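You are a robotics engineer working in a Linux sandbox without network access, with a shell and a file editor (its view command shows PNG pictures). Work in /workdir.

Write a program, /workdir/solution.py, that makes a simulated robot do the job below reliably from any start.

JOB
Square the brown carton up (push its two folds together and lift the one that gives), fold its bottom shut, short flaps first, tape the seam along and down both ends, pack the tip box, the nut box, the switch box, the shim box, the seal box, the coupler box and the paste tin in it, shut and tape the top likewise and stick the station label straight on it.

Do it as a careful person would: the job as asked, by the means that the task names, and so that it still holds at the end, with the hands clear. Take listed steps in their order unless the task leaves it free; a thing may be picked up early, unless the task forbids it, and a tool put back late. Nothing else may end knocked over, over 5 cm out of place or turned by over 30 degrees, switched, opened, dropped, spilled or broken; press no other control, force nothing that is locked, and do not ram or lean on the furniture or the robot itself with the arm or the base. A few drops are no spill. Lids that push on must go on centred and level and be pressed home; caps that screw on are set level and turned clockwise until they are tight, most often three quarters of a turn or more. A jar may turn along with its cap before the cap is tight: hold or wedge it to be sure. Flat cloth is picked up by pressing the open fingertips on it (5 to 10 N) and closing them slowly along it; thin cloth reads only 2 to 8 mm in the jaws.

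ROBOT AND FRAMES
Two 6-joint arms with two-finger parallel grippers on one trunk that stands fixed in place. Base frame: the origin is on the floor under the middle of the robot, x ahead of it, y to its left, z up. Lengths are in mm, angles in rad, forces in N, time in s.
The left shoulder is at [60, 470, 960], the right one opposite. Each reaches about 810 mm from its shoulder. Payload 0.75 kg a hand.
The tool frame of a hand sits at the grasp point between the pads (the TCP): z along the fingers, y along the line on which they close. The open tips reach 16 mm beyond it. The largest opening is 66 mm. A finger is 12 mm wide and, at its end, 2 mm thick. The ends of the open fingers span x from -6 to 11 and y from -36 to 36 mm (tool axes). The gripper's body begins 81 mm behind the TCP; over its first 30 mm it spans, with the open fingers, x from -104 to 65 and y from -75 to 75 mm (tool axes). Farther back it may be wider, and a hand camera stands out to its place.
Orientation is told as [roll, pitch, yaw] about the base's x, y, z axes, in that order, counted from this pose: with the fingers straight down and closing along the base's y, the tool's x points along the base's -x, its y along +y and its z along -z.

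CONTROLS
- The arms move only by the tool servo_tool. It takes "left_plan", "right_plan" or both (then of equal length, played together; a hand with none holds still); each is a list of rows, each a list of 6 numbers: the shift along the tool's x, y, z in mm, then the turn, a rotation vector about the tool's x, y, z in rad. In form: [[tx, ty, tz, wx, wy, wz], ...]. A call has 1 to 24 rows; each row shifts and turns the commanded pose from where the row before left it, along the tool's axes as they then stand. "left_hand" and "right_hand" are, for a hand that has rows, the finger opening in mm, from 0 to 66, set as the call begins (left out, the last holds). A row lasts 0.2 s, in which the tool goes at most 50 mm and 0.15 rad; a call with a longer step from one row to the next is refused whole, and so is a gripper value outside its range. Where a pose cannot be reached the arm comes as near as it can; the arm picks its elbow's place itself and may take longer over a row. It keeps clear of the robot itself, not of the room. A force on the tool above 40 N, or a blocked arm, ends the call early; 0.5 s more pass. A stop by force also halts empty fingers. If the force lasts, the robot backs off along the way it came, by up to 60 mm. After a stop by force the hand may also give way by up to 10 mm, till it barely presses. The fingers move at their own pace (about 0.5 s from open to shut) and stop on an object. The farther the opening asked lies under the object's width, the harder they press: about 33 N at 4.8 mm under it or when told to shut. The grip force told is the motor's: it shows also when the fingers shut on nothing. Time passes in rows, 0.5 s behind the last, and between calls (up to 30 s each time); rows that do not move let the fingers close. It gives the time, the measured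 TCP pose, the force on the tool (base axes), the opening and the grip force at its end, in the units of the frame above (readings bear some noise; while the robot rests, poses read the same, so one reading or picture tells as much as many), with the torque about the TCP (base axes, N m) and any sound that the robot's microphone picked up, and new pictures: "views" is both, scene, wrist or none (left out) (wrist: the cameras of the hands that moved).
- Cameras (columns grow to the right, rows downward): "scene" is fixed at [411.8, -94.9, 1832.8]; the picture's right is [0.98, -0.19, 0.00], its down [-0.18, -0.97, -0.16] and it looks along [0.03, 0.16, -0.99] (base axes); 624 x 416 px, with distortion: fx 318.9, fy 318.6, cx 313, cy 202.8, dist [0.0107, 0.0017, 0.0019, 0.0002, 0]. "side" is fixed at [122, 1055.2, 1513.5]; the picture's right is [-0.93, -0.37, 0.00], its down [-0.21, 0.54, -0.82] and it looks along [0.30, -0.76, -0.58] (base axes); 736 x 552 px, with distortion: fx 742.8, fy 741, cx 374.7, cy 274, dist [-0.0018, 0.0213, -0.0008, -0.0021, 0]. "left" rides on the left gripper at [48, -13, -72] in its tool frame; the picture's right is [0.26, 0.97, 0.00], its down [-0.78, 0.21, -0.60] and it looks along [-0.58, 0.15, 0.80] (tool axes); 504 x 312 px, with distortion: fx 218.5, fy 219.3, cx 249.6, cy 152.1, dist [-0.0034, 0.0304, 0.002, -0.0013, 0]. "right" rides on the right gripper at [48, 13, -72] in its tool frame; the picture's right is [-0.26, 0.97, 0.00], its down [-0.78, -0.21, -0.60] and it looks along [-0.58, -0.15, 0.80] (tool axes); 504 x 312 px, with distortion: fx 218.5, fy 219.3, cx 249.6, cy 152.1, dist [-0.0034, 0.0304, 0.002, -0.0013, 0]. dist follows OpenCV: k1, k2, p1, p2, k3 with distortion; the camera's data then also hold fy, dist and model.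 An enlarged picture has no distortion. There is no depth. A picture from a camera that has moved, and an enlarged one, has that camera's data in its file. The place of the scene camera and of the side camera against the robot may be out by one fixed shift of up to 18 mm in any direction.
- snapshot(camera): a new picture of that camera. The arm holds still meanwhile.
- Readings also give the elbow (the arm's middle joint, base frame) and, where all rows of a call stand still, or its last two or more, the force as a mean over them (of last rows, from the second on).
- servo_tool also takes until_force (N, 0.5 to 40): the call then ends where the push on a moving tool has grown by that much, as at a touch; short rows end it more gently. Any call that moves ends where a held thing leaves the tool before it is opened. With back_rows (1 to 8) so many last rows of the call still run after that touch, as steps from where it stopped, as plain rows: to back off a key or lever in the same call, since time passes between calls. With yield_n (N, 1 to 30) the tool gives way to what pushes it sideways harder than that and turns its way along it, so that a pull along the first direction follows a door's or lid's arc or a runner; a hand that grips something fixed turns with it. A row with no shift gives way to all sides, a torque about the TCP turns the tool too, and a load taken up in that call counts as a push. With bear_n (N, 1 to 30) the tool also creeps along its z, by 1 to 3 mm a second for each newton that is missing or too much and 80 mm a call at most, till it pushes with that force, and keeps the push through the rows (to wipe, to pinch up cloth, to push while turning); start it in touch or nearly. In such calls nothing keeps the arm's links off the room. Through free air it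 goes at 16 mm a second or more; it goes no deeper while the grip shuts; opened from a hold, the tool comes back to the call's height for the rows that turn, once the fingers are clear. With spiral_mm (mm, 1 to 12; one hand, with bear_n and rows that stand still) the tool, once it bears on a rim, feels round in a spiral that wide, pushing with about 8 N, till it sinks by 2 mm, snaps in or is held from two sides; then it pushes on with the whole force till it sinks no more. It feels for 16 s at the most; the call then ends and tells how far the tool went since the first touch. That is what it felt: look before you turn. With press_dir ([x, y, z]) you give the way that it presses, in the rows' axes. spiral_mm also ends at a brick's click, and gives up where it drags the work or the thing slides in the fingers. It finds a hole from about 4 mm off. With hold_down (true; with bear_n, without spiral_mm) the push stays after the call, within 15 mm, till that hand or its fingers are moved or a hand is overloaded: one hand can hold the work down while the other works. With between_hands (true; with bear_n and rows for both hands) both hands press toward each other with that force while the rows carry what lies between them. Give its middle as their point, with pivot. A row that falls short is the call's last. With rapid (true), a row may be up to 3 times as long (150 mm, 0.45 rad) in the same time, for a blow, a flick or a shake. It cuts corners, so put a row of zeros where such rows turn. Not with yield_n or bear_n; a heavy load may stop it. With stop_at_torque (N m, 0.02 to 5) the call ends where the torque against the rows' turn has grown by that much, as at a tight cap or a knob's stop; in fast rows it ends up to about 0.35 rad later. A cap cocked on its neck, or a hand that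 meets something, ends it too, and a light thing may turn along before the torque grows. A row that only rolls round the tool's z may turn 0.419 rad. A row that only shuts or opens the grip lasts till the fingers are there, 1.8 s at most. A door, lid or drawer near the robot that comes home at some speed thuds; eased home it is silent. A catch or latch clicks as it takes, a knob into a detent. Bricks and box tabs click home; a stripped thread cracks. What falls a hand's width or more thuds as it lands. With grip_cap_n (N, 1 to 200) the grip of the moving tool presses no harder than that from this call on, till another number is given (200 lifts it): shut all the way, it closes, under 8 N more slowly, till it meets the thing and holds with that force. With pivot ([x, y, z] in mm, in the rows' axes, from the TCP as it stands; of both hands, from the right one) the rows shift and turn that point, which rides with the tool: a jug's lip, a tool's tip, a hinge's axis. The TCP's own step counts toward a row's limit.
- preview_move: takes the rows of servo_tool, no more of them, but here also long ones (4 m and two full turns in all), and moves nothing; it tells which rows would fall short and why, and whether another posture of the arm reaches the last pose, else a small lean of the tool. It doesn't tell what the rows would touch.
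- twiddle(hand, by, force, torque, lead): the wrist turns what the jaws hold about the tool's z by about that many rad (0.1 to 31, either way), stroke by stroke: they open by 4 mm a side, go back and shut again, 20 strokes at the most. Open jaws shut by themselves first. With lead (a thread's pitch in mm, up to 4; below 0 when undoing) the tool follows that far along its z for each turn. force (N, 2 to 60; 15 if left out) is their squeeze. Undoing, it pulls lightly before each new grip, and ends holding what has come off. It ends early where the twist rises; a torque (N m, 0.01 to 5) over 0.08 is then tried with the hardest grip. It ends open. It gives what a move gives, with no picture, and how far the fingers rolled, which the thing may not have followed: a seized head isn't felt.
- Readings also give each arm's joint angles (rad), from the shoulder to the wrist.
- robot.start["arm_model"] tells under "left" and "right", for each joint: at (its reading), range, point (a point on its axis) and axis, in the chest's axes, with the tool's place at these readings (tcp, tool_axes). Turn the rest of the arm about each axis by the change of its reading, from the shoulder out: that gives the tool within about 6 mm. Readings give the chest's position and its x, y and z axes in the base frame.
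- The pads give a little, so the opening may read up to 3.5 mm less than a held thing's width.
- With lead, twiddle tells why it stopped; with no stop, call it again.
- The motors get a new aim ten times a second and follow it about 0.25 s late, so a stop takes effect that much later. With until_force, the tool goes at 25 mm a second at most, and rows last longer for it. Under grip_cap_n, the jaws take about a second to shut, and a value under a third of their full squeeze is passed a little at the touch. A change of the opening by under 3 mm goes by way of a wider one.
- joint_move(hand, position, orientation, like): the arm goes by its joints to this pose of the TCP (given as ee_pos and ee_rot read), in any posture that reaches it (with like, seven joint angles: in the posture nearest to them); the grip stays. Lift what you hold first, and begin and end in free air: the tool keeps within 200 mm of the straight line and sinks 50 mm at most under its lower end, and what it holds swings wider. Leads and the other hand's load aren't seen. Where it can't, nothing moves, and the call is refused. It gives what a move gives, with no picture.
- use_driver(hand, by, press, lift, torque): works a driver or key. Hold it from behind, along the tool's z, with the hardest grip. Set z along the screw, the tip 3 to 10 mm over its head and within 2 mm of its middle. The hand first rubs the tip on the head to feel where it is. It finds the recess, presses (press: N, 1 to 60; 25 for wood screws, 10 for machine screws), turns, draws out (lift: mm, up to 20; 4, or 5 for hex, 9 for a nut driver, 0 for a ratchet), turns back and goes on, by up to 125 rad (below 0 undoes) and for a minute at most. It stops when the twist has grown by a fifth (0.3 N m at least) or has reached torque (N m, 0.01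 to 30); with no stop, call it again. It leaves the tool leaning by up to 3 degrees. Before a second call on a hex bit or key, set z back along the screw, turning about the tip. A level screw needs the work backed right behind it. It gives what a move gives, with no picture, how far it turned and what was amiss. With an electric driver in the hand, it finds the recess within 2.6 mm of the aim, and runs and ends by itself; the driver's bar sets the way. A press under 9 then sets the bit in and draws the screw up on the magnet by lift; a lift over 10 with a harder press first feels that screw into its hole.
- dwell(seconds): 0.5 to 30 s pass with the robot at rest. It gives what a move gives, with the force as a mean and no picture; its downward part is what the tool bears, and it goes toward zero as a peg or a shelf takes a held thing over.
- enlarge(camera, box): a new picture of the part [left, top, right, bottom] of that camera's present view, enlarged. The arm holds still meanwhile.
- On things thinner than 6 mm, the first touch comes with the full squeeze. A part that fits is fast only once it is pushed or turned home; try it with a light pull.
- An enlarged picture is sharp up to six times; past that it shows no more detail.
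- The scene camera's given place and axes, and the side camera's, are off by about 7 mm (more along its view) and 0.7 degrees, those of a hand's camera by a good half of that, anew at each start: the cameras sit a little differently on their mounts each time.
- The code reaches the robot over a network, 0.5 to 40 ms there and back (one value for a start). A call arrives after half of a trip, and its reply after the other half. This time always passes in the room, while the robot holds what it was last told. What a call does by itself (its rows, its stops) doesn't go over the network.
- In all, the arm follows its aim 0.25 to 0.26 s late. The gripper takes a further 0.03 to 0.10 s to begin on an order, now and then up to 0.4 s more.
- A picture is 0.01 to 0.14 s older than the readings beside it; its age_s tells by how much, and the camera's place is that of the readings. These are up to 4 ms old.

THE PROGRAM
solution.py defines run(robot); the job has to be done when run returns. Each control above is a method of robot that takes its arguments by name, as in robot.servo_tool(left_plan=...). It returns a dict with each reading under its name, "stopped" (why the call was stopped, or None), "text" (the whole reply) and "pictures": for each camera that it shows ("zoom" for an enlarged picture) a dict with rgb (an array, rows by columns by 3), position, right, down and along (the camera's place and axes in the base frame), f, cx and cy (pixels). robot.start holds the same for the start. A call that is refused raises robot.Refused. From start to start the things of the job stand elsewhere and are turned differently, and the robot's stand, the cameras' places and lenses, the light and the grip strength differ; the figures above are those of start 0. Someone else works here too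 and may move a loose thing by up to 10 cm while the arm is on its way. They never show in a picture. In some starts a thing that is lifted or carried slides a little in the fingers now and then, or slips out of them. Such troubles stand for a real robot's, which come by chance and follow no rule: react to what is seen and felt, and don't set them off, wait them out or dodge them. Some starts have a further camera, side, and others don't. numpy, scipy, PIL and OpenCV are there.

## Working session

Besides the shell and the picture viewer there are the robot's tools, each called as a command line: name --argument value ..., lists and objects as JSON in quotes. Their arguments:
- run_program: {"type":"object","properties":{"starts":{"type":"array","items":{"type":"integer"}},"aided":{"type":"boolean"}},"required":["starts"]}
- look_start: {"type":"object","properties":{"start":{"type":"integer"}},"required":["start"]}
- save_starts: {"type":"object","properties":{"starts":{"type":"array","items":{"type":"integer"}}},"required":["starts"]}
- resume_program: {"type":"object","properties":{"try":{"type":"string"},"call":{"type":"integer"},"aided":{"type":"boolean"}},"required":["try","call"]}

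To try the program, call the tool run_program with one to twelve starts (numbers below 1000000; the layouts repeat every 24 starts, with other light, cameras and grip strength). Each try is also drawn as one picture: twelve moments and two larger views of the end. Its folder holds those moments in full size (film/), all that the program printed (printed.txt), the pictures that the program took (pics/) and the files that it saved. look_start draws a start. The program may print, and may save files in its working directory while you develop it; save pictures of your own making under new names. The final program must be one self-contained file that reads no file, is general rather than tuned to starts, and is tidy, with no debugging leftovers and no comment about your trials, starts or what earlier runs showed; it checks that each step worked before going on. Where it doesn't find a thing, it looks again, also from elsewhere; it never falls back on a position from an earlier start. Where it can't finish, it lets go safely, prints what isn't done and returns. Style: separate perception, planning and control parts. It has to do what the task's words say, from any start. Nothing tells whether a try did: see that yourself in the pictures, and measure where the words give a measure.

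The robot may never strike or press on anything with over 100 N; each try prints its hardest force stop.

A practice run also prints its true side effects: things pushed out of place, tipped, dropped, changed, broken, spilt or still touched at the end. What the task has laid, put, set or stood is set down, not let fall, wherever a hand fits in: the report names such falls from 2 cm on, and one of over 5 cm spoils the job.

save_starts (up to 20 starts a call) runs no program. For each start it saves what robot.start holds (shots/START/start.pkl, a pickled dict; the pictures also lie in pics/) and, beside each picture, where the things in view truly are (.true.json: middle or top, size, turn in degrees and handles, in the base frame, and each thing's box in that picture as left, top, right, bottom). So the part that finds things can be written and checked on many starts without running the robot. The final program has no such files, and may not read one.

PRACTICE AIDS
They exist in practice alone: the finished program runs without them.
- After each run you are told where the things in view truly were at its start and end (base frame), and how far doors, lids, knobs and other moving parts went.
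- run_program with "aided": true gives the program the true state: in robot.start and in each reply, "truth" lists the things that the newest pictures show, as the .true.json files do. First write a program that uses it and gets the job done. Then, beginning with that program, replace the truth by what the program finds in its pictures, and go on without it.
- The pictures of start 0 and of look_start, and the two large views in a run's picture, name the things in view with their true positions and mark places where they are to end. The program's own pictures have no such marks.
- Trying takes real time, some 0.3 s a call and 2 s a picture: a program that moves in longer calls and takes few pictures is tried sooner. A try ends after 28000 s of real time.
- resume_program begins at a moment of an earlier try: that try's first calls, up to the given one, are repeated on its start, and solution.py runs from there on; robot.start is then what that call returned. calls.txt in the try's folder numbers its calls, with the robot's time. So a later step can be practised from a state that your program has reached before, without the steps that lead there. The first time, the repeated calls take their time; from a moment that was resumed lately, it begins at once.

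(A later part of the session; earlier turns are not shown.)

```bash
cd /workdir && cat src/geo.py src/ctl.py; cat mx dry sh lg
```

```text
"""Erects a flat carton, tapes its bottom, packs it, tapes its top and labels it.

Parts, in this order: geometry, control, perception, planning, the job's steps.
Lengths are in mm and angles in degrees, except joint angles (rad).
A pose is a pair (place, axes) in the base frame.
"""
import itertools

import cv2
import numpy as np
from scipy.ndimage import map_coordinates
from scipy.optimize import least_squares
from scipy.spatial.transform import Rotation

# ---------------------------------------------------------------------------
# Geometry
# ---------------------------------------------------------------------------

EX, EY, EZ = np.eye(3)
HANDS = ('left', 'right')
TOOL_DOWN = np.diag([-1.0, 1.0, -1.0])
TIP = 16.0
TABLE = 740.0


def vec(*values):
    return np.array(values, float)


def unit(v):
    return np.asarray(v, float) / np.linalg.norm(v, axis=-1, keepdims=True)


def sind(angle):
    return np.sin(np.radians(angle))


def cosd(angle):
    return np.cos(np.radians(angle))


def heading(angle):
    return vec(cosd(angle), sind(angle), 0)


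def azimuth(v):
    return float(np.degrees(np.arctan2(v[1], v[0])))


def wrap(angle, period=360.0):
    return (angle + period / 2) % period - period / 2


def rot_exp(w):
    return cv2.Rodrigues(np.array(w, float))[0]


def rot_log(axes):
    return Rotation.from_matrix(axes).as_rotvec()


def turn(axis, angle):
    return rot_exp(unit(axis) * np.radians(angle))


def aim(toward, down, roll=0.0):
    """Tool axes with the fingers pointing to an azimuth and so far below level; roll 0 has the jaws level."""
    return turn(EZ, toward) @ turn(EY, 90 + down) @ turn(EZ, roll)


def tip_at(place, axes, point=(0, 0, TIP)):
    """The tool pose that has the given point of the hand at that place."""
    return np.asarray(place, float) - axes @ np.asarray(point, float), axes


def shifted(pose, by):
    return pose[0] + np.asarray(by, float), pose[1]


def compose(a, b):
    return a[0] + a[1] @ b[0], a[1] @ b[1]


def inverse(pose):
    return -pose[1].T @ pose[0], pose[1].T


def blend(a, b, share):
    return a[0] + (b[0] - a[0]) * share, a[1] @ rot_exp(rot_log(a[1].T @ b[1]) * share)


def gap(a, b):
    """Distance (mm) and turn (rad) between two poses."""
    return np.linalg.norm(b[0] - a[0]), np.arccos(np.clip((np.trace(a[1].T @ b[1]) - 1) / 2, -1, 1))


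# ---------------------------------------------------------------------------
# Control
# ---------------------------------------------------------------------------

class Failed(Exception):
    """A step cannot be done, or its check says that it did not work."""


class Arm:
    """One arm: its kinematics, its measured errors and the state of its command."""

    UPPER, FORE, HAND, BEND = 305.94, 300.0, 199.7, 0.1974
    LOW = vec(-3.054, -1.815, 0.2, -3.054, -1.832, -3.054)
    HIGH = vec(3.054, 1.221, 3.106, 3.054, 2.199, 3.054)
    SOFTNESS = vec(0.8, 0.155, 0.15, 0.5, 0.5, 0.5)     # degrees for each N m

    def __init__(self, name):
        self.name = name
        self.sign = 1.0 if name == 'right' else -1.0
        self.shoulder = vec(60, -470 * self.sign, 960)
        self.zero = np.zeros(6)     # true joint angles minus their readings
        self.base = np.zeros(3)     # true place of the shoulder minus its given one
        self.load = 0.0             # kg in the hand
        self.push = np.zeros(3)     # the force that the hand is to exert
        self.contact = EZ * TIP     # and where, in the tool's axes
        self.joints = self.goal = self.command = self.reading = None
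        self.lead = np.zeros(6)     # how far the command runs ahead of the goal
        self.opening = self.force = None

    def read(self, reply):
        name = self.name
        self.joints = np.delete(np.array(reply[name + '_joint angles'], float), 2)
        self.reading = (vec(*reply[name + '_ee_pos']),
                        Rotation.from_euler('xyz', reply[name + '_ee_rot']).as_matrix() @ TOOL_DOWN)
        self.opening = reply[name + '_grip_width']
        self.force = vec(*reply[name + '_wrist_force'])

    def commanded(self, pose):
        """Takes note that the robot has set its command to this pose by itself."""
        self.command, self.goal, self.lead = pose, self.joints, np.zeros(6)

    def chain(self, q):
        """Elbow, wrist, TCP, tool axes and the joints' axes for the given angles."""
        waist = rot_exp(EZ * self.sign * q[0])
        elbow = self.shoulder + waist @ vec(np.sin(q[1] + self.BEND), 0, np.cos(q[1] + self.BEND)) * self.UPPER
        fore = waist @ rot_exp(EY * (q[1] + q[2])) @ rot_exp(EZ * self.sign * q[3])
        wrist = elbow + fore[:, 2] * self.FORE
        axes = fore @ rot_exp(EY * q[4]) @ rot_exp(EZ * self.sign * q[5])
        hinges = np.array([EZ * self.sign, waist[:, 1], waist[:, 1], fore[:, 2] * self.sign, fore[:, 1],
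                           axes[:, 2] * self.sign])
        return elbow, wrist, wrist + axes[:, 2] * self.HAND, axes, hinges

    def pose_at(self, joints):
        """Where the tool truly is at these readings."""
        place, axes = self.chain(joints + self.zero)[2:4]
        return place + self.base, axes

    @property
    def pose(self):
        return self.pose_at(self.joints)

    @property
    def target(self):
        return self.pose_at(self.goal)

    @property
    def tip(self):
        place, axes = self.pose
        return place + axes[:, 2] * TIP

    @property
    def give(self):
        """How far the tool is held off its target."""
        return self.pose[0] - self.target[0]

    def postures(self, pose):
        """The joint readings, for both ways of the wrist, that bring the tool truly to this pose."""
        reach = pose[0] - self.base - pose[1][:, 2] * self.HAND - self.shoulder
        cosine = (reach @ reach - self.UPPER ** 2 - self.FORE ** 2) / (2 * self.UPPER * self.FORE)
        if abs(cosine) > 1:
            return []
        waist, bend = np.arctan2(reach[1], reach[0]), np.arccos(cosine)
        lean = (np.arctan2(np.hypot(reach[0], reach[1]), reach[2])
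                - np.arctan2(self.FORE * np.sin(bend), self.UPPER + self.FORE * cosine))
        m = (rot_exp(EZ * waist) @ rot_exp(EY * (lean + bend))).T @ pose[1]
        pitch, s = np.arccos(np.clip(m[2, 2], -1, 1)), self.sign
        return [vec(s * waist, lean - self.BEND, bend + self.BEND, s * np.arctan2(k * m[1, 2], k * m[0, 2]),
                    k * pitch, s * np.arctan2(k * m[2, 1], -k * m[2, 0])) - self.zero for k in (1, -1)]

    def nearest(self, pose, joints):
        options = [joints + wrap(q - joints, 2 * np.pi) for q in self.postures(pose)]
        return min(options, key=lambda q: np.abs(q - joints).sum(), default=None)

    def slack(self, joints):
        """The least room (rad) that the joints have to their limits."""
        return min((joints - self.LOW).min(), (self.HIGH - joints).min())

    def trace(self, joints, poses, step=25.0):
        """The joints along straight lines through the poses, or None where the arm cannot follow."""
        track, here = [joints], self.pose_at(joints)
        for pose in poses:
            distance, angle = gap(here, pose)
            count = int(max(distance, angle * 200) / step) + 1
            for i in range(1, count + 1):
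                joints = self.nearest(blend(here, pose, i / count), joints)
                if joints is None or self.slack(joints) < 0.02:
                    return None
                track.append(joints)
            here = pose
        return np.array(track)

    def lead_range(self, joints):
        """The lead that carries each joint backward and forward against its friction and its sag."""
        elbow, wrist, place, axes, hinges = self.chain(joints)
        masses = ((0.8, (self.shoulder + elbow) / 2, 1), (0.75, (elbow + wrist) / 2, 2),
                  (0.8, wrist + axes @ vec(-15, 0, 70), 5), (self.load, place + axes[:, 2] * 40, 5))
        pivots = np.array([self.shoulder, self.shoulder, elbow, wrist, wrist, wrist])
        torques = [np.cross(centre - pivots, hinges)[:, 2] * mass * 0.00981 * (np.arange(6) <= last)
                   for mass, centre, last in masses]
        torque = sum(torques) - (np.cross(place + axes @ self.contact - pivots, self.push) * hinges).sum(1) / 1000
        sag = torque * self.SOFTNESS
        friction = 0.15 + np.abs(torque) * vec(0, 0.095, 0.09, 0, 0, 0)
        return np.radians(-sag - friction), np.radians(-sag + friction)

    def row_to(self, pose):
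        """The servo row that takes the tool on to this pose."""
        joints = self.nearest(pose, self.goal)
        if joints is None:
            raise Failed(f'the {self.name} hand cannot reach {pose[0].round()}')
        self.lead = np.clip(self.lead + 15 * (joints - self.goal), *self.lead_range(joints))
        self.goal = joints
        before, self.command = self.command, self.chain(joints + self.lead)[2:4]
        distance, angle = gap(before, self.command)
        self.command = blend(before, self.command, 1 / max(1, distance / 49.5, angle / 0.148))
        shift, axes = compose(inverse(before), self.command)
        return [float(v) for v in (*shift, *rot_log(axes))]


class Rig:
    """Both arms: smooth moves along true poses, with the joints' friction made up for."""

    def __init__(self, robot):
        self.robot = robot
        self.arms = {name: Arm(name) for name in HANDS}
        self.left, self.right = self.arms.values()
        self.note(robot.start)
        for arm in self.arms.values():
            arm.commanded(arm.reading)

    def note(self, reply):
        for arm in self.arms.values():
            arm.read(reply)
        return reply

    def swing(self, arm, joints):
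        """Takes an arm by its joints to the given readings."""
        pose = arm.chain(joints)[2:4]
        angles = Rotation.from_matrix(pose[1] @ TOOL_DOWN).as_euler('xyz')
        reply = self.note(self.robot.joint_move(hand=arm.name, position=pose[0].tolist(), orientation=angles.tolist(),
                                                like=np.insert(joints, 2, 0).tolist()))
        arm.commanded(arm.reading if reply['stopped'] else pose)

    def move(self, left=None, right=None, speed=170.0, wait=0, push=None, **options):
        """Moves the hands together through a pose or a list of poses each. Tells whether it went unhindered."""
        paths = {arm: [arm.target] + (poses if isinstance(poses, list) else [poses])
                 for arm, poses in ((self.left, left), (self.right, right)) if poses is not None}
        legs = np.max([[max(d, a * 280, 1e-3) for d, a in map(gap, path, path[1:])] for path in paths.values()], 0)
        forces = {arm: (arm.push, np.asarray((push or {}).get(arm.name, arm.push), float)) for arm in paths}
        legs[0] = max(legs[0], *(2 * np.linalg.norm(new - old) for old, new in forces.values()))
        marks = np.interp(self.pace(legs.sum(), speed * 0.2), np.cumsum([0, *legs]), np.arange(len(legs) + 1))
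        marks = np.append(marks, [len(legs)] * wait)
        for part in np.array_split(marks, -(-len(marks) // 24)):
            plans = {arm.name + '_plan': [] for arm in paths}
            for mark, (arm, path) in itertools.product(part, paths.items()):
                leg, (old, new) = min(int(mark), len(legs) - 1), forces[arm]
                arm.push = old + (new - old) * min(mark, 1)
                plans[arm.name + '_plan'].append(arm.row_to(blend(path[leg], path[leg + 1], mark - leg)))
            reply = self.note(self.robot.servo_tool(**plans, **options))
            if reply['stopped'] or 'out of reach' in reply['text']:
                for arm in paths:
                    arm.commanded(arm.reading)
                return False
        return True

    @staticmethod
    def pace(length, step):
        """Distances along a way, one for each row, that start and end gently."""
        for count in itertools.count(1):
            index = np.arange(count)
            steps = np.minimum(step, np.minimum(8.0 * 2.0 ** np.minimum(index, 4), 2.5 ** np.minimum(count - index, 5)))
            if steps.sum() >= length:
                return np.cumsum(steps) * length / steps.sum()

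    def go(self, arm, poses, opening=None, push=None, **options):
        if push is not None:
            options['push'] = {arm.name: push}
        if opening is not None:
            options[arm.name + '_hand'] = float(opening)
        return self.move(**{arm.name: poses}, **options)

    def grip(self, arm, opening, **options):
        return self.go(arm, arm.target, opening, wait=2, **options)


#!/bin/bash
cat src/geo.py src/ctl.py dev/dbg.py dev/truth.py "${@/#/dev/}" > solution.py
#!/usr/bin/env python3
# kinematic dry run of solution.py: dry [start | run_dir(with log.pkl; starts from its last entry)]
import sys,pickle,json,numpy as np,os
G={'DRY':True}; exec(compile(open('solution.py').read(),'solution.py','exec'),G); globals().update({k:G[k] for k in('Arm','Rotation','TOOL_DOWN','rot_exp')})
arg=sys.argv[1] if len(sys.argv)>1 else '13'
st=pickle.load(open(f'shots/{arg.split("start")[-1]}/start.pkl','rb')); st['truth']=json.load(open(f'shots/{arg.split("start")[-1]}/pics/000_scene.true.json'))['things']
if 'run' in arg:
    for e in pickle.load(open(arg+'/log.pkl','rb')): st.update(e)
os.chdir('tmp')
class Fake:
    class Refused(Exception): pass
    def __init__(s):
        s.start=st; s.A={h:Arm(h) for h in('left','right')}; s.t=0
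        for a in s.A.values(): a.read(st)
    def rep(s):
        r=dict(st,text='',stopped=None,t=s.t)
        for h,a in s.A.items():
            p,R=a.chain(a.joints)[2:4]; r.update({h+'_joint angles':np.insert(a.joints,2,0),h+'_ee_pos':p,h+'_ee_rot':Rotation.from_matrix(R@TOOL_DOWN).as_euler('xyz'),h+'_grip_width':a.opening})
        return r
    def joint_move(s,hand,like,**k): s.A[hand].joints=np.delete(like,2); s.t+=2; return s.rep()
    def servo_tool(s,**k):
        for h,a in s.A.items():
            a.opening=k.get(h+'_hand',a.opening); p,R=a.chain(a.joints)[2:4]
            for row in k.get(h+'_plan',[]):
                p,R=p+R@row[:3],R@rot_exp(row[3:]); q=a.nearest((p,R),a.joints)
                if q is None or a.slack(q)<0: raise Exception(f'limit {h} {p} {q}')
                if np.abs(q-a.joints).max()>0.6: print('FAST JOINT',h,p,q-a.joints)
                a.joints=q; n=len(k[h+'_plan'])
        s.t+=0.5+0.2*n; return s.rep()
    def dwell(s,**k): return s.rep()
    def snapshot(s,**k): return s.rep()
    def enlarge(s,**k): return dict(text='',pictures={'zoom':st['pictures']['scene']})
f=Fake(); pr=print; G['print']=lambda *a,**k:(pr(*a) if len(sys.argv)>2 else None); G['run'](f); print('dry ok, t=%.0f'%f.t)
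#!/bin/bash
# montage of the last run's pictures: sh [glob] [cols]
R=$(ls -dt runs/* | head -1); date +%H:%M; echo $R
python3 tmp/mont.py tmp/a.png ${2:-3} $(ls $R/pics/${1:-*}.png | grep -v /000_ | tail -n ${3:-6})
#!/usr/bin/env python3
import sys,glob,os
exec(''.join(open(f).read() for f in('src/geo.py','src/ctl.py','dev/dbg.py','dev/truth.py')))
run=sys.argv[3] if len(sys.argv)>3 else max(glob.glob('runs/*'),key=os.path.getmtime)
for i,e in list(enumerate(pickle.load(open(run+'/log.pkl','rb'))))[int(sys.argv[1]):int(sys.argv[2])]:
    if 't' not in e: continue
    k=true_carton(e.get('truth',[])); tp=lambda h:e[h+'_ee_pos']+(Rotation.from_euler('xyz',e[h+'_ee_rot']).as_matrix()@TOOL_DOWN)[:,2]*16
    print(i,tp('left').round(),tp('right').round(),*([k[0].round(),'az %.0f'%azimuth(k[1][:,0]),(k[1][:,2]*100).round(),round(k[2])] if k else []))
```

```bash
cd /workdir && cat dev/dbg.py dev/truth.py dev/e19.py dev/e20.py dev/e21.py dev/e22.py dev/e24.py dev/e26.py
```

```text
import pickle
np.set_printoptions(precision=1,suppress=True,linewidth=200)
V=vec; Rot=Rotation; rot=turn; tip=tip_at
class Spy:
    "wraps the robot: keeps truth and a log"
    def __init__(s,robot):
        s.r=robot; s.Refused=robot.Refused; s.log=[]; s.T={}; s.truth=[]; s.cams={}; s.n=0
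        s.start=robot.start if 't' in robot.start else s.dwell(seconds=0.5)
        s.take(s.start)
    def take(s,res):
        if res.get('truth'): s.truth=res['truth']
        for t in res.get('truth',[]): s.T[t['name'].replace('brown carton ','')]=t
        s.log.append({k:v for k,v in res.items() if k!='pictures'})
        x=[l for l in res['text'].split('\n') if l and not l.startswith(('left_','right_','chest','t:','left joints','right joints','stops so'))]
        if x and 't' in res and len(s.log)>1: print('  !!',s.n,str(x)[:230])
        return res
    def __getattr__(s,k):
        def f(**a): s.n+=1; return s.take(getattr(s.r,k)(**a))
        return f
    def save(s): pickle.dump(s.log,open('log.pkl','wb'))
    def zoom(s,c,rad,cam='side'):
        if cam not in s.cams: s.cams[cam]=s.r.start.get('pictures',{}).get(cam) or s.snapshot(camera=cam)['pictures'][cam]
        p=s.cams[cam]
        d=np.array(c)-p['position']; z=d@p['along']; u=p['f']*(d@p['right'])/z+p['cx']; v=p['f']*(d@p['down'])/z+p['cy']; r=p['f']*rad/z
        H,W=p['rgb'].shape[:2]
        return s.enlarge(camera=cam,box=[int(max(0,u-r*W/H)),int(max(0,v-r)),int(min(W,u+r*W/H)),int(min(H,v+r))])
    def carton(s,show=True):
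        c,R,a,ang,res=true_carton(s.truth)
        if show: print('     C',c,'u az %.1f el %.1f'%(azimuth(R[:,0]),np.degrees(np.arcsin(R[2,0]))),'w',(R[:,2]*100).round(),'a',a,' '.join(f'{k}={v:.0f}' for k,v in sorted(ang.items())))
        return c,R,(90 if "DRY" in globals() else a),ang
def show(rig,*hs):
    for h in hs:
        a=rig.arms[{'l':'left','r':'right'}[h]]; print(f'#{rig.robot.n}',h,'tip',a.tip,'give',a.give,'F',a.force,'g',a.opening)
def jump(rig,arm,pose,then=(),branch=None):
    best=[]
    for k,q in enumerate(arm.postures(pose)):
        Q=arm.trace(q,list(then))
        if Q is not None and branch in(None,k) and arm.slack(Q)>0: best.append((min(0.2,arm.slack(Q))-0.005*np.abs(q-arm.joints).sum(),q))
    rig.swing(arm,max(best,key=lambda b:b[0])[1])
def begin(robot):
    s=Spy(robot); r=Rig(s)
    for a in (r.left,r.right): r.swing(a,a.joints)
    return s,r,r.left,r.right
def look(s):
    s.snapshot(camera='scene'); return s.carton()
def given(s,c,R,a):
    return (V(*c),np.array(R,float).T,a,{}) if 'DRY' in globals() else look(s)
def upright(c,R,a):
    "frames of the four walls of a standing carton: name -> (hinge middle of the upper flap, outward normal)"
    return {n[0]:(c+R@(m+o*1.75)+EZ*(50.5 if n in('front','back') else 47),R@o) for n,(m,d,o) in wall_frames(a).items()}
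def onflap(F,f,rho,off=0):
    h,o=F; return h+(EZ*cosd(f)-o*sind(f))*rho+(o*cosd(f)+EZ*sind(f))*(1.75+off)
def high(arm,pose,z=1090):
    w=pose[0]-pose[1][:,2]*200+EZ*(z-pose[0][2])-arm.shoulder; d=np.hypot(*w[:2]); m=min(d,np.sqrt(560**2-w[2]**2))
    return shifted(pose,V(*(w[:2]*(m/d-1)),z-pose[0][2]))
def via(r,arm,poses,z=1090,opening=None):
    r.go(arm,high(arm,arm.target,z)); h=high(arm,poses[0],z); jump(r,arm,h,poses); r.go(arm,poses[0],opening)
def hold(C,a,k,pitch,off=0,w=-10):
    n=V(k*sind(a),k*cosd(a),0); t=V(0,0,k); z=-n; R=np.column_stack([np.cross(t,z),t,z])
    if R[1,0]>0: R=R@turn(EZ,180)
    return compose(C,tip(V(k*120,0,w)+n*(3.5+off+5.5*sind(abs(pitch))),R@turn(EY,pitch)))
def gunpose(s):
    t=s.T.get('red tape gun',dict(centre=[431,-288,769],yaw=5)); R=turn(EZ,t['yaw']); return V(*t['centre'])-R@V(-142.2,50.3,0),R
GRIP=tip(V(-180,32,-3),aim(0,37,180))
def gunat(c,u,x,z,tilt):
    "roller centre x along the seam from the middle, z above the top face"
    X=-EZ*cosd(tilt)-u*sind(tilt); Z=np.cross(EZ,u); return c+u*x+EZ*(52.25+z),np.column_stack([X,np.cross(Z,X),Z])
def true_gun(t,hand):
    "true gun pose from its truth entry and the hand's pose"
    G=compose(hand,inverse(GRIP))
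    if not t or 'DRY' in globals(): return G
    d=V(*t['handles'][0])-V(*t['centre'])
    def f(w):
        R=rot_exp(w)@G[1]
        return [*(R@V(-92.8,-18.3,0)-d)/0.4,(np.degrees(np.arccos(R[2,2]))-t['tilt'])/0.3,R[:,0]@heading(t['yaw']+90)*200,*(R[:,1]-G[1][:,1])*40]
    R=rot_exp(least_squares(f,[.001,0,0]).x)@G[1]
    return V(*t['centre'])-R@V(-142.2,50.3,0),R
def gunrep(G,k,K):
    u=K[:,0]*np.sign(-K[:,0]@G[1][:,1]); B=np.column_stack([u,np.cross(EZ,u),EZ]); p=(G[0]-k)@B-V(0,0,52.25); M=B.T@G[1]
    return 'roller %s tilt %.0f cant %.1f skew %.1f'%(p,np.degrees(np.arctan2(-M[0,0],-M[2,0])),np.degrees(M[2,2]),np.degrees(M[0,2]))
def waist(arm):
    q=arm.nearest(arm.command,arm.joints); p=arm.pose[0]+arm.pose[1]@arm.contact-arm.shoulder
    return np.degrees(q[0]-arm.joints[0])/0.8/np.hypot(*p[:2])*1000
from scipy.optimize import least_squares
SIDES=('front','left','back','right')
def wall_frames(a):
    c,s=85*cosd(a),85*sind(a)
    K=[V(-120+c,-s,0),V(120+c,-s,0),V(120-c,s,0),V(-120-c,s,0)]
    return {n:((K[i]+K[(i+1)%4])/2,unit(K[(i+1)%4]-K[i]),np.cross(unit(K[(i+1)%4]-K[i]),EZ)) for i,n in enumerate(SIDES)}
def true_carton(truth):
    T={t['name'].replace('brown carton ',''):t for t in truth}
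    a=[T[n]['now'] if n!='back wall' else 180-T[n]['now'] for n in T if n.endswith('wall')]
    a=a[0] if a else 90
    F=wall_frames(a); A=[];B=[]; ang={}
    for n,t in T.items():
        w=n.split()
        if n=='brown carton': A.append(F['front'][0]+F['front'][2]*1.75); B.append(t['centre'])
        elif n=='inside': A.append(F['front'][0]+V(0,85,-45)); B.append(t['top'])
        elif n.endswith('wall'): A.append(F[w[0]][0]+F[w[0]][2]*1.75); B.append(t['centre'])
        elif n.endswith('flap'):
            m,d,o=F[w[0]]; sg=1 if w[1]=='top' else -1
            p=m+o*1.75+EZ*sg*(50.5 if w[0] in('front','back') else 47)
            A+=[p,p+43*(EZ*sg*cosd(t['now'])-o*sind(t['now']))]; B+=[t['pivot'],t['centre']]; ang[w[0][0]+w[1][0]]=t['now']
    if len(A)<3: return None
    A=np.array(A);B=np.array(B,float)
    R,res=Rot.align_vectors(B-B.mean(0),A-A.mean(0)); R=R.as_matrix()
    return B.mean(0)-R@A.mean(0),R,a,ang,res/np.sqrt(len(A))
def carton(r,show=True):
    c,R,a,ang,res=true_carton(r.log[-1]['truth'])
    if show: print('     C',c,'u az %.1f el %.1f'%(np.degrees(np.arctan2(R[1,0],R[0,0])),np.degrees(np.arcsin(R[2,0]))),'w',(R[:,2]*100).round(),'a',a,' '.join(f'{k}={v:.0f}' for k,v in sorted(ang.items())),'res %.1f'%res)
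    return c,R,a,ang
STARTS={318.9: 0, 564.1: 10, 413.1: 2, 502.1: 3, 326.1: 4, 520.6: 5, 453.8: 6, 399.3: 7, 301.1: 9, 410.4: 11, 374.4: 12, 407.0: 13, 374.3: 14, 385.6: 15, 412.4: 16, 376.3: 17, 405.4: 18, 389.0: 19, 457.0: 20, 375.4: 21, 370.6: 22, 393.2: 23}
def which(robot): return STARTS.get(round(float(robot.start['pictures']['scene']['f']),1))
def prong(p,down,w=62):
    R=aim(90,down,90); lo=min((R@V(0,k*w/2,16) for k in (1,-1)),key=lambda v:v[2]); return (p-lo,R)
def fork(H,a,back=0):
    P=prong(H+170*V(0,-cosd(a),sind(a)),np.interp(a,[0,15,45,90,140],[75,72,55,45,45])); return shifted(P,-P[1][:,2]*back)
def run(robot):
    s=Spy(robot); r=Rig(s); L,Rr=r.left,r.right
    RL=aim(90,115); H=V(395,-15,743.5)
    jump(r,L,tip([415,239,830],RL)); jump(r,Rr,prong(V(395,-195,880),75),[fork(H-EY*25,a) for a in range(0,141,10)])
    r.move(left=tip([415,239,760],RL),right=prong(V(395,-195,840),75),left_hand=0,right_hand=62)
    r.move(left=tip([415,239,741],RL),right=prong(V(395,-195,737),75),speed=60); z0=737+Rr.give[2]
    r.move(right=prong(V(395,-195,z0+8.5),75),speed=40); z0-=Rr.give[2]
    r.move(right=prong(V(395,-193,z0+8.5),75),speed=40)
    r.move(right=prong(V(395,-181,z0+8.5),75),speed=40)
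    H=H+V(0,5,0); d=unit(V(20,410,0))
    sq=lambda f,z=0: dict(left=-d*f,right=d*f-EZ*z)
    r.move(left=L.target,right=Rr.target,push=sq(18),speed=40)
    r.move(right=fork(H,10),speed=50); s.carton()
    r.move(left=[L.target]*2,right=[fork(H,20),fork(H,30)],push=sq(9),speed=60); show(r,'l','r'); s.carton()
    S=[(40,0,25),(50,-8,25),(60,-16,26),(70,-24,28),(82,-30,30)]
    r.move(right=[fork(H+V(0,d,0),a) for a,d,l in S],left=[tip([415,238+d,743],aim(90,90+l)) for a,d,l in S],push=sq(5,2),speed=60); show(r,'l','r'); s.carton()
    H=H+V(0,-30,0)
    r.move(right=fork(H,82),push=dict(right=V(0,3.5,-8))); show(r,'r'); s.carton()
    r.move(left=[shifted(L.target,V(0,15,15)),tip([413,350,900],RL)],push=dict(left=V(0,0,0))); s.zoom([413,0,800],200); s.carton()
    for amax in (120,135,145):
        a=s.carton(False)[2]
        if a<50 or a>100: return
        r.go(Rr,[fork(H,b) for b in np.linspace(100,amax,6)],push=V(0,1,-5),speed=70); show(r,'r'); s.zoom([413,0,800],200); s.carton()
        r.go(Rr,[fork(H,b) for b in np.linspace(amax,90,6)],push=V(0,0,-5),speed=70); show(r,'r'); s.carton()
    r.go(Rr,[fork(H,90),fork(H,90,back=80)],push=V(0,0,0),speed=50); s.carton()
    s.zoom([413,0,800],200)
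    s.save()
def hold(C,a,k,pitch,off=0,w=-10):
    n=V(k*sind(a),k*cosd(a),0); t=V(0,0,k); z=-n; R=np.column_stack([np.cross(t,z),t,z])
    if R[1,0]>0: R=R@turn(EZ,180)
    return compose(C,tip(V(k*120,0,w)+n*(3.5+off+5.5*sind(abs(pitch))),R@turn(EY,pitch)))
def run(robot):
    s,r,L,Rr=begin(robot); c,R,a,_=given(s,(408,61,828),[EY,EZ,EX],85)
    C=(c,R); up=(V(420,30,925),R); path=[up]+[(up[0],turn(R[:,0],b)@R) for b in (30,60,90)]; path.append((V(420,30,880),path[-1][1]))
    both=lambda Cs,off=0: dict(left=[hold(C,a,1,20,off) for C in Cs],right=[hold(C,a,-1,25,off) for C in Cs])
    P=both([C],20)
    for h in HANDS: jump(r,r.arms[h],shifted(P[h][0],EZ*110),P[h]+both(path)[h])
    r.move(**P,left_hand=50,right_hand=50)
    r.move(**both([C]),speed=50); show(r,'l','r')
    r.move(**both([C]),push=dict(left=-R[:,0]*5,right=R[:,0]*5)); show(r,'l','r'); s.carton()
    r.move(**both(path[:1])); s.carton()
    r.move(**both(path[1:])); show(r,'l','r'); s.zoom([413,0,860],220); s.carton()
    end=shifted(path[-1],-EZ*4)
    r.move(**both([end]),speed=30); s.carton()
    r.move(**both([end,end],0),push=dict(left=V(0,0,0),right=V(0,0,0)),speed=50)
    r.move(**both([end,shifted(end,EZ*100)],40)); s.zoom([413,0,860],220); s.carton(); s.save()
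def run(robot):
    s,r,L,Rr=begin(robot); c,R,a,_=given(s,(416,26,876),[EY,EX,-EZ],83); F=upright(c,R,a)
    def sp(k,f,off=3): return tip(onflap(F[k],f,66,off),aim(azimuth(-F[k][1]),np.interp(f,[0,90,135],[25,50,66])))
    both=lambda fs,off=3: dict(left=[sp('l',f,off) for f in fs],right=[sp('r',f,off) for f in fs])
    for h in HANDS: jump(r,r.arms[h],both([0],30)[h][0],both(range(0,136,15))[h])
    r.move(**both(range(0,61,15)),left_hand=40,right_hand=40,speed=80); show(r,'l','r'); look(s)
    for fs in ([75,90],[100,110],[120,135]):
        r.move(**both(fs),speed=60,push=dict(left=-4*EZ,right=-4*EZ)); show(r,'l','r'); s.carton()
        if L.give[2]>12: break
    s.zoom([413,20,900],200)
    r.move(**both([90,60,30,0]),speed=80,push=dict(left=0*EZ,right=0*EZ)); s.zoom([413,20,900],200); s.carton(); s.save()
def run(robot):
    s,r,L,Rr=begin(robot); c,R,a,_=given(s,(420,22,876),[EY,EX,-EZ],88)
    C=(c,R); end=(V(410,-30,875),turn(EZ,45)@R); path=[shifted(C,EZ*12),shifted(blend(C,end,.5),EZ*12),shifted(end,EZ*12),end]
    both=lambda Cs,off=0: dict(left=[hold(C,a,1,20,off) for C in Cs],right=[hold(C,a,-1,-33,off) for C in Cs])
    P=both([C],20)
    for h in HANDS: via(r,r.arms[h],[shifted(both([C],50)[h][0],EZ*110)]+P[h]+both(path)[h])
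    r.move(**P,left_hand=50,right_hand=50)
    r.move(**both([C]),speed=50)
    for K in [C]+path: r.move(**both([K]),push=dict(left=-K[1][:,0]*5,right=K[1][:,0]*5))
    r.move(**both([end,end],0),push=dict(left=V(0,0,0),right=V(0,0,0)),speed=50)
    r.move(**both([end,shifted(end,EZ*200)],25))
    c,R,a,_=given(s,end[0],end[1].T,88); F=upright(c,R,a); u=R[:,0]; h,o=F['b']
    RH=aim(azimuth(o),72); hp=lambda z: tip(c+o*15+EZ*(47+z),RH)
    RL=aim(azimuth(-u),35)
    def lp(f,up=0): return tip(onflap(F['b'],f,np.interp(f,[0,55],[78,72]),np.interp(f,[0,55,90],[9,3,4.5]))+u*55+EZ*up,RL)
    via(r,L,[lp(0,20)]+[lp(f) for f in (0,45,90)],opening=0); via(r,Rr,[hp(100),hp(0)],opening=66)
    r.go(Rr,hp(12),speed=80); r.go(Rr,hp(-14),speed=40); show(r,'r'); s.zoom([413,-20,900],200); s.carton()
    r.go(L,lp(0),speed=40,push=-EZ*4); show(r,'l'); s.carton()
    r.go(L,[lp(f) for f in (15,30,40)],speed=60,push=-EZ*4-o); show(r,'l','r'); s.zoom([413,-20,900],200); s.carton()
    r.go(Rr,[hp(20),shifted(hp(110),-o*40)],40); s.carton()
    r.go(L,[lp(f) for f in (55,70,88)],speed=60,push=-EZ*7); show(r,'l'); s.zoom([413,-20,900],200); c,R,a,_=given(s,end[0],end[1].T,88); G=upright(c,R,a)
    def rp(f,off=3): return tip(onflap(G['f'],f,66,off)-u*np.interp(f,[0,60],[-20,25]),aim(azimuth(o)+20,np.interp(f,[0,90],[25,40])))
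    r.go(Rr,[shifted(rp(0,30),EZ*60),rp(0,20)],0)
    r.go(Rr,[rp(f) for f in (0,15,30,45)],speed=70,push=o*1.5); show(r,'r'); s.carton()
    r.go(Rr,[rp(f) for f in (60,75,90)],speed=70,push=-EZ*5); show(r,'r'); s.carton()
    r.move(left=shifted(lp(89),-o*12),speed=40); show(r,'l'); s.carton()
    r.grip(L,50); show(r,'l'); s.zoom([413,-20,900],200); s.carton()
    r.move(left=[L.target]*2,right=[shifted(Rr.target,EZ*10),shifted(Rr.target,EZ*80-o*80)],push=dict(left=-EZ*10,right=0*EZ)); show(r,'l'); s.zoom([413,-20,900],200); s.carton()
    s.save()
def run(robot):
    s,r,L,Rr=begin(robot); g=lambda: given(s,(407,-32,876),[heading(135),heading(45),-EZ],88)
    c,R,a,_=g(); F=upright(c,R,a); u=R[:,0]; h,o=F['b']
    RH=aim(azimuth(o),72); hp=lambda z: tip(c+o*12+EZ*(47+z),RH)
    def pin(f,back=0): return tip(onflap(F['b'],f,60,-1.75)+u*(92+back),turn(np.cross(o,EZ),f)@aim(azimuth(-u),15))
    via(r,L,[pin(0,45)]+[pin(f) for f in (0,45,70)],opening=30); via(r,Rr,[hp(100),hp(0)],opening=66)
    r.go(L,pin(0)); r.grip(L,0)
    r.go(Rr,hp(30),speed=80); r.go(Rr,hp(-5),speed=40)
    r.go(L,[pin(f) for f in (15,30,42)],speed=80,push=-o*1.5-EZ)
    r.go(Rr,[hp(20),shifted(hp(110),-o*40)],40)
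    r.go(L,[pin(f) for f in (55,70)],speed=80,push=-EZ*3); c,R,a,_=g(); G=upright(c,R,a)
    def rp(f,off=3): return tip(onflap(G['f'],f,66,off)-u*np.interp(f,[0,60],[-20,10]),aim(azimuth(o)+20,np.interp(f,[0,90],[25,40])))
    r.go(Rr,[shifted(rp(0,30),EZ*60),rp(0,20)],0)
    r.go(Rr,[rp(f) for f in (0,15,30,45)],speed=70,push=o*1.5)
    r.go(Rr,[rp(f) for f in (60,75,90)],speed=70,push=-EZ*8)
    r.go(L,[pin(55),pin(38)],push=0*EZ); r.grip(L,30); c,R,a,_=g(); F=upright(c,R,a); u=R[:,0]
    def lp(f,off=4): return tip(onflap(F['b'],f,61,off)+u*92-o*26,aim(azimuth(-u),25))
    r.go(L,lp(38,6),52); s.carton()
    r.go(L,[lp(f) for f in (50,70,90)],speed=70,push=-EZ*5); show(r,'l'); s.carton()
    r.move(left=[L.target]*2,right=[shifted(Rr.target,EZ*10),shifted(Rr.target,EZ*80-o*80)],push=dict(left=-EZ*11,right=0*EZ)); show(r,'l'); c,R,a,_=g(); u=R[:,0]
    G=gunpose(s); P=compose(G,GRIP); lift=shifted(P,EZ*150)
    T=[(V(400,-310,980),aim(0,90,180)),(V(420,-310,1020),aim(-60,90,180)),(V(470,-280,1040),aim(45,75,0)),compose(gunat(c,u,-190,-50,0),GRIP)]
    via(r,Rr,[shifted(P,EZ*90),P,lift]+T+[compose(gunat(c,u,x,z,t),GRIP) for x,z,t in((-135,-50,0),(-135,12,0),(50,12,0))],opening=50,z=1000)
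    r.go(Rr,P,speed=80); r.grip(Rr,0); show(r,'r'); s.zoom(P[0],130,'scene'); Rr.load=0.5
    r.go(Rr,lift,speed=80); show(r,'r'); s.zoom(lift[0],170); print(s.T.get('red tape gun'))
    r.go(Rr,T,speed=120); s.zoom([520,-150,980],160); print(s.T.get('red tape gun'),compose(Rr.pose,compose(inverse(GRIP),(V(-142.2,50.3,0),np.eye(3))))[0]); s.carton()
    s.snapshot(camera='right')
    s.save()
def run(robot):
    s,r,L,Rr=begin(robot); g=lambda: given(s,(401,-42,876),[heading(135),heading(45),-EZ],90)
    Rr.load=0.5; c,R,a,_=g(); u=R[:,0]; v=np.cross(EZ,u)
    r.go(L,shifted(L.target,-EZ*4),push=-EZ*20)
    TG=lambda: true_gun(s.T.get('red tape gun'),Rr.pose)
    GR=compose(inverse(TG()),Rr.pose); Rr.contact=inverse(GR)[0]
    P=lambda x,z,t=0: compose(gunat(c,u,x,z,t),GR)
    def rep():
        k,K,_,ang=s.carton(False)
        print(s.n,gunrep(TG(),k,K),'carton',k,'Fw %.1f'%waist(Rr),Rr.force,ang.get('fb'))
    for t in (0,-30,-55):
        r.go(Rr,P(-150,-25,t),push=0*u)
        r.go(Rr,P(-135.5,-25,t),speed=30,push=u*7); rep()
        r.go(Rr,P(-135.5,-15,t),speed=30); rep()
    r.go(Rr,P(-135.5,-55,t),speed=30); rep()
    r.go(Rr,P(-135.5,-3,t),speed=40); rep()
    r.go(Rr,P(-130,16,-40),speed=40,push=u*1); rep()
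    r.go(Rr,P(-112,13,-30),speed=40,push=-EZ*4); rep()
    r.go(Rr,P(-110,12,-30),speed=40,push=-EZ*8); rep()
    r.go(Rr,P(-60,12,-15),speed=40); rep()
    r.go(Rr,P(20,12),speed=60); rep()
    r.go(Rr,P(20,30),push=0*EZ); rep(); s.zoom([450,-90,950],150)
    r.go(Rr,P(20,50)); rep()
    r.go(Rr,shifted(P(20,60),v*40)); rep(); s.zoom([450,-90,950],150)
    r.go(Rr,shifted(P(20,60),v*80)); rep()
    r.go(Rr,shifted(P(20,60),v*150)); rep(); s.zoom([470,-110,930],150,'scene')
    r.go(L,[L.target,shifted(L.target,EZ*40+u*30)],push=0*EZ); rep(); s.zoom([450,-90,950],150)
    s.save()
```

```bash
cd /workdir && cat tmp/cam.py tmp/cal.py tmp/mont.py; cat dev/e27.py; ls runs | tail -30; ls runs/043_start0 runs/043_start0/pics
```

```text
import json,numpy as np,cv2,pickle
np.set_printoptions(precision=1,suppress=True,linewidth=200)
def load(f):
    p={k:(np.array(v,float) if isinstance(v,list) else v) for k,v in json.load(open(f+'.json')).items()}
    p['rgb']=cv2.imread(f+'.png')[:,:,::-1].copy(); return p
def back(p,u,v,z):
    d=p['along']+p['right']*(u-p['cx'])/p['f']+p['down']*(v-p['cy'])/p.get('fy',p['f'])
    return p['position']+d*(z-p['position'][2])/d[2]
def proj(p,X):
    d=np.array(X)-p['position']; z=d@p['along']; x=d@p['right']/z; y=d@p['down']/z
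    if 'dist' in p:
        k1,k2,p1,p2,k3=p['dist']; r2=x*x+y*y; f=1+k1*r2+k2*r2*r2
        x,y=x*f+2*p1*x*y+p2*(r2+2*x*x),y*f+p1*(r2+2*y*y)+2*p2*x*y
    return np.stack([p['f']*x+p['cx'],p.get('fy',p['f'])*y+p['cy']],-1)
exec(open('dev/kin.py').read()); exec(open('tmp/cam.py').read()); exec(open('dev/truth.py').read())
import glob,sys
from scipy.ndimage import map_coordinates
np.set_printoptions(precision=2)
def panels(c,R,a,ang={}):
    out=[]
    for n,(m,d,o) in wall_frames(a).items():
        long=n in('front','back'); L=120 if long else 85; H=50.5 if long else 47
        out.append((m+o*1.75,np.column_stack([d,o,EZ]),V(L,1.75,H)))
        for sg,k in((1,'t'),(-1,'b')):
            f=ang.get(n[0]+k,0); e=EZ*sg*cosd(f)-o*sind(f)
            out.append((m+o*1.75+EZ*sg*H+43*e,np.column_stack([d,np.cross(d,e),e]),V(L-3,1.75,43)))
    return np.array([c+R@p[0] for p in out]),np.array([R@p[1] for p in out]),np.array([p[2] for p in out])
def hits(B,o,D):
    C,A,H=B; oo=np.einsum('mi,mij->mj',o-C,A); dd=np.einsum('ni,mij->nmj',D,A)
    t1=(-H-oo)/dd; t2=(H-oo)/dd
    return (np.minimum(t1,t2).max(2)<np.maximum(t1,t2).min(2)).any(1)
def silhouette(B,p,gap=8):
    X=[];T=[]
    for c,A,H in zip(*B):
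        for k in(0,2):
            t=np.arange(-H[k]+4,H[k]-3,gap)
            for s1 in(-1,1):
                for s2 in(-1,1):
                    X.append(c+np.outer(t,A[:,k])+s1*H[1]*A[:,1]+s2*H[2-k]*A[:,2-k]); T.append(np.tile(A[:,k],(len(t),1)))
    X=np.vstack(X);T=np.vstack(T); D=X-p['position']
    N=np.cross(D,T); N/=np.linalg.norm(N,axis=1)[:,None]
    a=hits(B,p['position'],D+N*0.2); b=hits(B,p['position'],D-N*0.2)
    k=(a!=b)&(D@p['along']>0.5*np.linalg.norm(D,axis=1)); N[a]*=-1
    return X[k],N[k]
def edges(p,X,N,reach):
    u=proj(p,X); n=proj(p,X+N)-u; t=proj(p,X+np.cross(N,X-p['position'])/300)-u
    m=np.c_[t[:,1],-t[:,0]]; m*=np.sign((m*n).sum(1))[:,None]; n=m/np.linalg.norm(m,axis=1)[:,None]
    s=np.arange(-reach-4,reach+4.1,0.5); P=u[:,None]+n[:,None]*s[None,:,None]
    I=np.stack([map_coordinates(p['rgb'][...,c].astype(float),[P[...,1],P[...,0]],order=1,cval=np.nan) for c in range(3)],-1)
    b=(I[...,0]-I[...,2])/(I.sum(-1)+30); g=b[:,6:-10]-b[:,10:-6]
    ok=(b[:,:-16]>0.1)&(b[:,16:]<0.06)&(I.mean(-1)[:,16:]>60)
    g=np.nan_to_num(g)*ok; k=g.argmax(1); good=g.max(1)>0.06
    w=np.clip(g-0.5*g.max(1)[:,None],0,None)*(np.abs(np.arange(g.shape[1])-k[:,None])<5)
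    d=(w*s[8:-8]).sum(1)/(w.sum(1)+1e-9)
    return X[good],(u+n*d[:,None])[good],n[good]
def grav(h,q):
    p,R,E,W=fk(h,q,True); ms=[((SH[h]+E)/2,0.8,1),((E+W)/2,0.75,2),(W+R@V(-15,0,70),0.8,5)]
    s=SG[h]; A=rexp(EZ*s*q[0]); f=unit(W-E); B=A@rexp(EY*(q[1]+q[2]))@rexp(EZ*s*q[3])
    ax=[(EZ*s,SH[h]),(A@EY,SH[h]),(A@EY,E),(f*s,W),(B@EY,W),(R[:,2]*s,W)]
    return V(*[sum(np.cross(c-o,-EZ*9.81*m)@a/1000 for c,m,k in ms if k>=j) for j,(a,o) in enumerate(ax)])
if __name__=='__main__':
  run=sys.argv[1]; L=pickle.load(open(run+'/log.pkl','rb'))
  T={t['name']:t for e in L for t in e.get('truth',[])}
  c,R,a,ang,res=true_carton(list(T.values())); B=panels(c,R,a); print(c,res)
  for h in SH:
    V_=[]
    for f in sorted(glob.glob(f'{run}/pics/*_{h}.png')):
        p=load(f[:-4]); e=min((e for e in L if 't' in e),key=lambda e:np.linalg.norm(e[h+'_ee_pos']+rpy2R(e[h+'_ee_rot'])@V(48,13*SG[h],-72)-p['position']))
        P=(np.array(e[h+'_ee_pos']),rpy2R(e[h+'_ee_rot'])); q=np.delete(e[h+'_joint angles'],2)
        V_.append((p,P,q,grav(h,q)))
    def hand(v,x):
        p,P,q,g=v; a=fk(h,q); b=fk(h,q+np.radians(x[6:12]+x[12:18]*g+x[18:24]*np.tanh(g/0.03)))
        return P[0]+b[0]-a[0]+x[24:27]*5,b[1]@a[1].T@P[1]
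    def cam(v,x):
        p,P,q,g=v; hp,hR=hand(v,x); M=hR@rexp(np.radians(x[3:6]))@P[1].T
        return {**p,'position':hp+hR@(P[1].T@(p['position']-P[0])+x[:3]*3),**{k:M@p[k] for k in('right','down','along')}}
    x=np.zeros(27)
    for name,free,reaches in(('joint',list(range(12)),(30,15,8,4)),('mount',list(range(6)),(0,)),('joint',list(range(12)),(0,)),('j+base',list(range(12))+[24,25,26],(0,)),('flex',list(range(18)),(0,4)),('all',list(range(27)),(0,4))):
        for reach in reaches:
            if reach: E=[edges(cam(v,x),*silhouette(B,cam(v,x)),reach) for v in V_]
            def full(y): z=np.zeros(27); z[free]=y; return z
            def res(y): return np.concatenate([((proj(cam(v,full(y)),e[0])-e[1])*e[2]).sum(1) for v,e in zip(V_,E)]+[y*0.3])
            s=least_squares(res,x[free],loss='cauchy' if reach else 'soft_l1',f_scale=max(0.7,reach/6)); x=full(s.x)
        print(h,name,'n',len(s.fun),'med %.2f p90 %.2f'%(np.median(np.abs(s.fun)),np.percentile(np.abs(s.fun),90)),'mount',x[:3]*3,x[3:6],'q',x[6:12],*(['flex',x[12:18],'play',x[18:24],'base',x[24:]*5] if len(free)>12 else []))
    d=np.array([np.r_[hand(v,x)[0]-v[1][0],np.degrees(rlog(v[1][1].T@hand(v,x)[1]))] for v in V_]); print('  hand err mean',d.mean(0),'sd',d.std(0))
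import sys,cv2,numpy as np
out=sys.argv[1]; cols=int(sys.argv[2]); fs=sys.argv[3:]
ims=[cv2.imread(f) for f in fs]
h=max(i.shape[0] for i in ims); w=max(i.shape[1] for i in ims)
rows=(len(ims)+cols-1)//cols
M=np.zeros((rows*h,cols*w,3),np.uint8)
for k,(i,f) in enumerate(zip(ims,fs)):
    cv2.putText(i,f.split('/')[-1][:-4],(4,14),0,0.5,(0,255,255),1)
    M[(k//cols)*h:(k//cols)*h+i.shape[0],(k%cols)*w:(k%cols)*w+i.shape[1]]=i
if M.shape[1]>1500:
    s=1500/M.shape[1]; M=cv2.resize(M,None,fx=s,fy=s,interpolation=cv2.INTER_AREA)
cv2.imwrite(out,M)
def run(robot):
    s=Spy(robot); r=Rig(s)
    r.move(right=high(r.right,r.right.target,1100),left=high(r.left,r.left.target,1100))
    for a in (r.left,r.right): r.swing(a,V(-0.3,-0.5,2.0,0,1.2,0))
    s.cams['scene']=s.snapshot(camera='scene')['pictures']['scene']
    for c,rad in (((480,-20),560),((460,340),230),((410,20),290),((480,-380),260)): s.zoom((*c,760),rad,'scene')
    pickle.dump(s.T,open('things.pkl','wb')); s.save()
025_start13
026_start13
027_start13
028_start13
029_start13
030_start13
031_start13
032_start13
033_start13
034_start13
035_start13
036_start13
037_start13
038_start13
039_start13
040_start13
041_start13
042_start13
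043_start0
043_start1
043_start10
043_start11
043_start2
043_start3
043_start4
043_start5
043_start6
043_start7
043_start8
043_start9
runs/043_start0:
calls.txt
film
film.png
log.pkl
pics
printed.txt
solution.py
things.pkl

runs/043_start0/pics:
000_left.json
000_left.png
000_right.json
000_right.png
000_scene.json
000_scene.png
000_side.json
000_side.png
005_scene.json
005_scene.png
006_zoom.json
006_zoom.png
007_zoom.json
007_zoom.png
008_zoom.json
008_zoom.png
009_zoom.json
009_zoom.png
```

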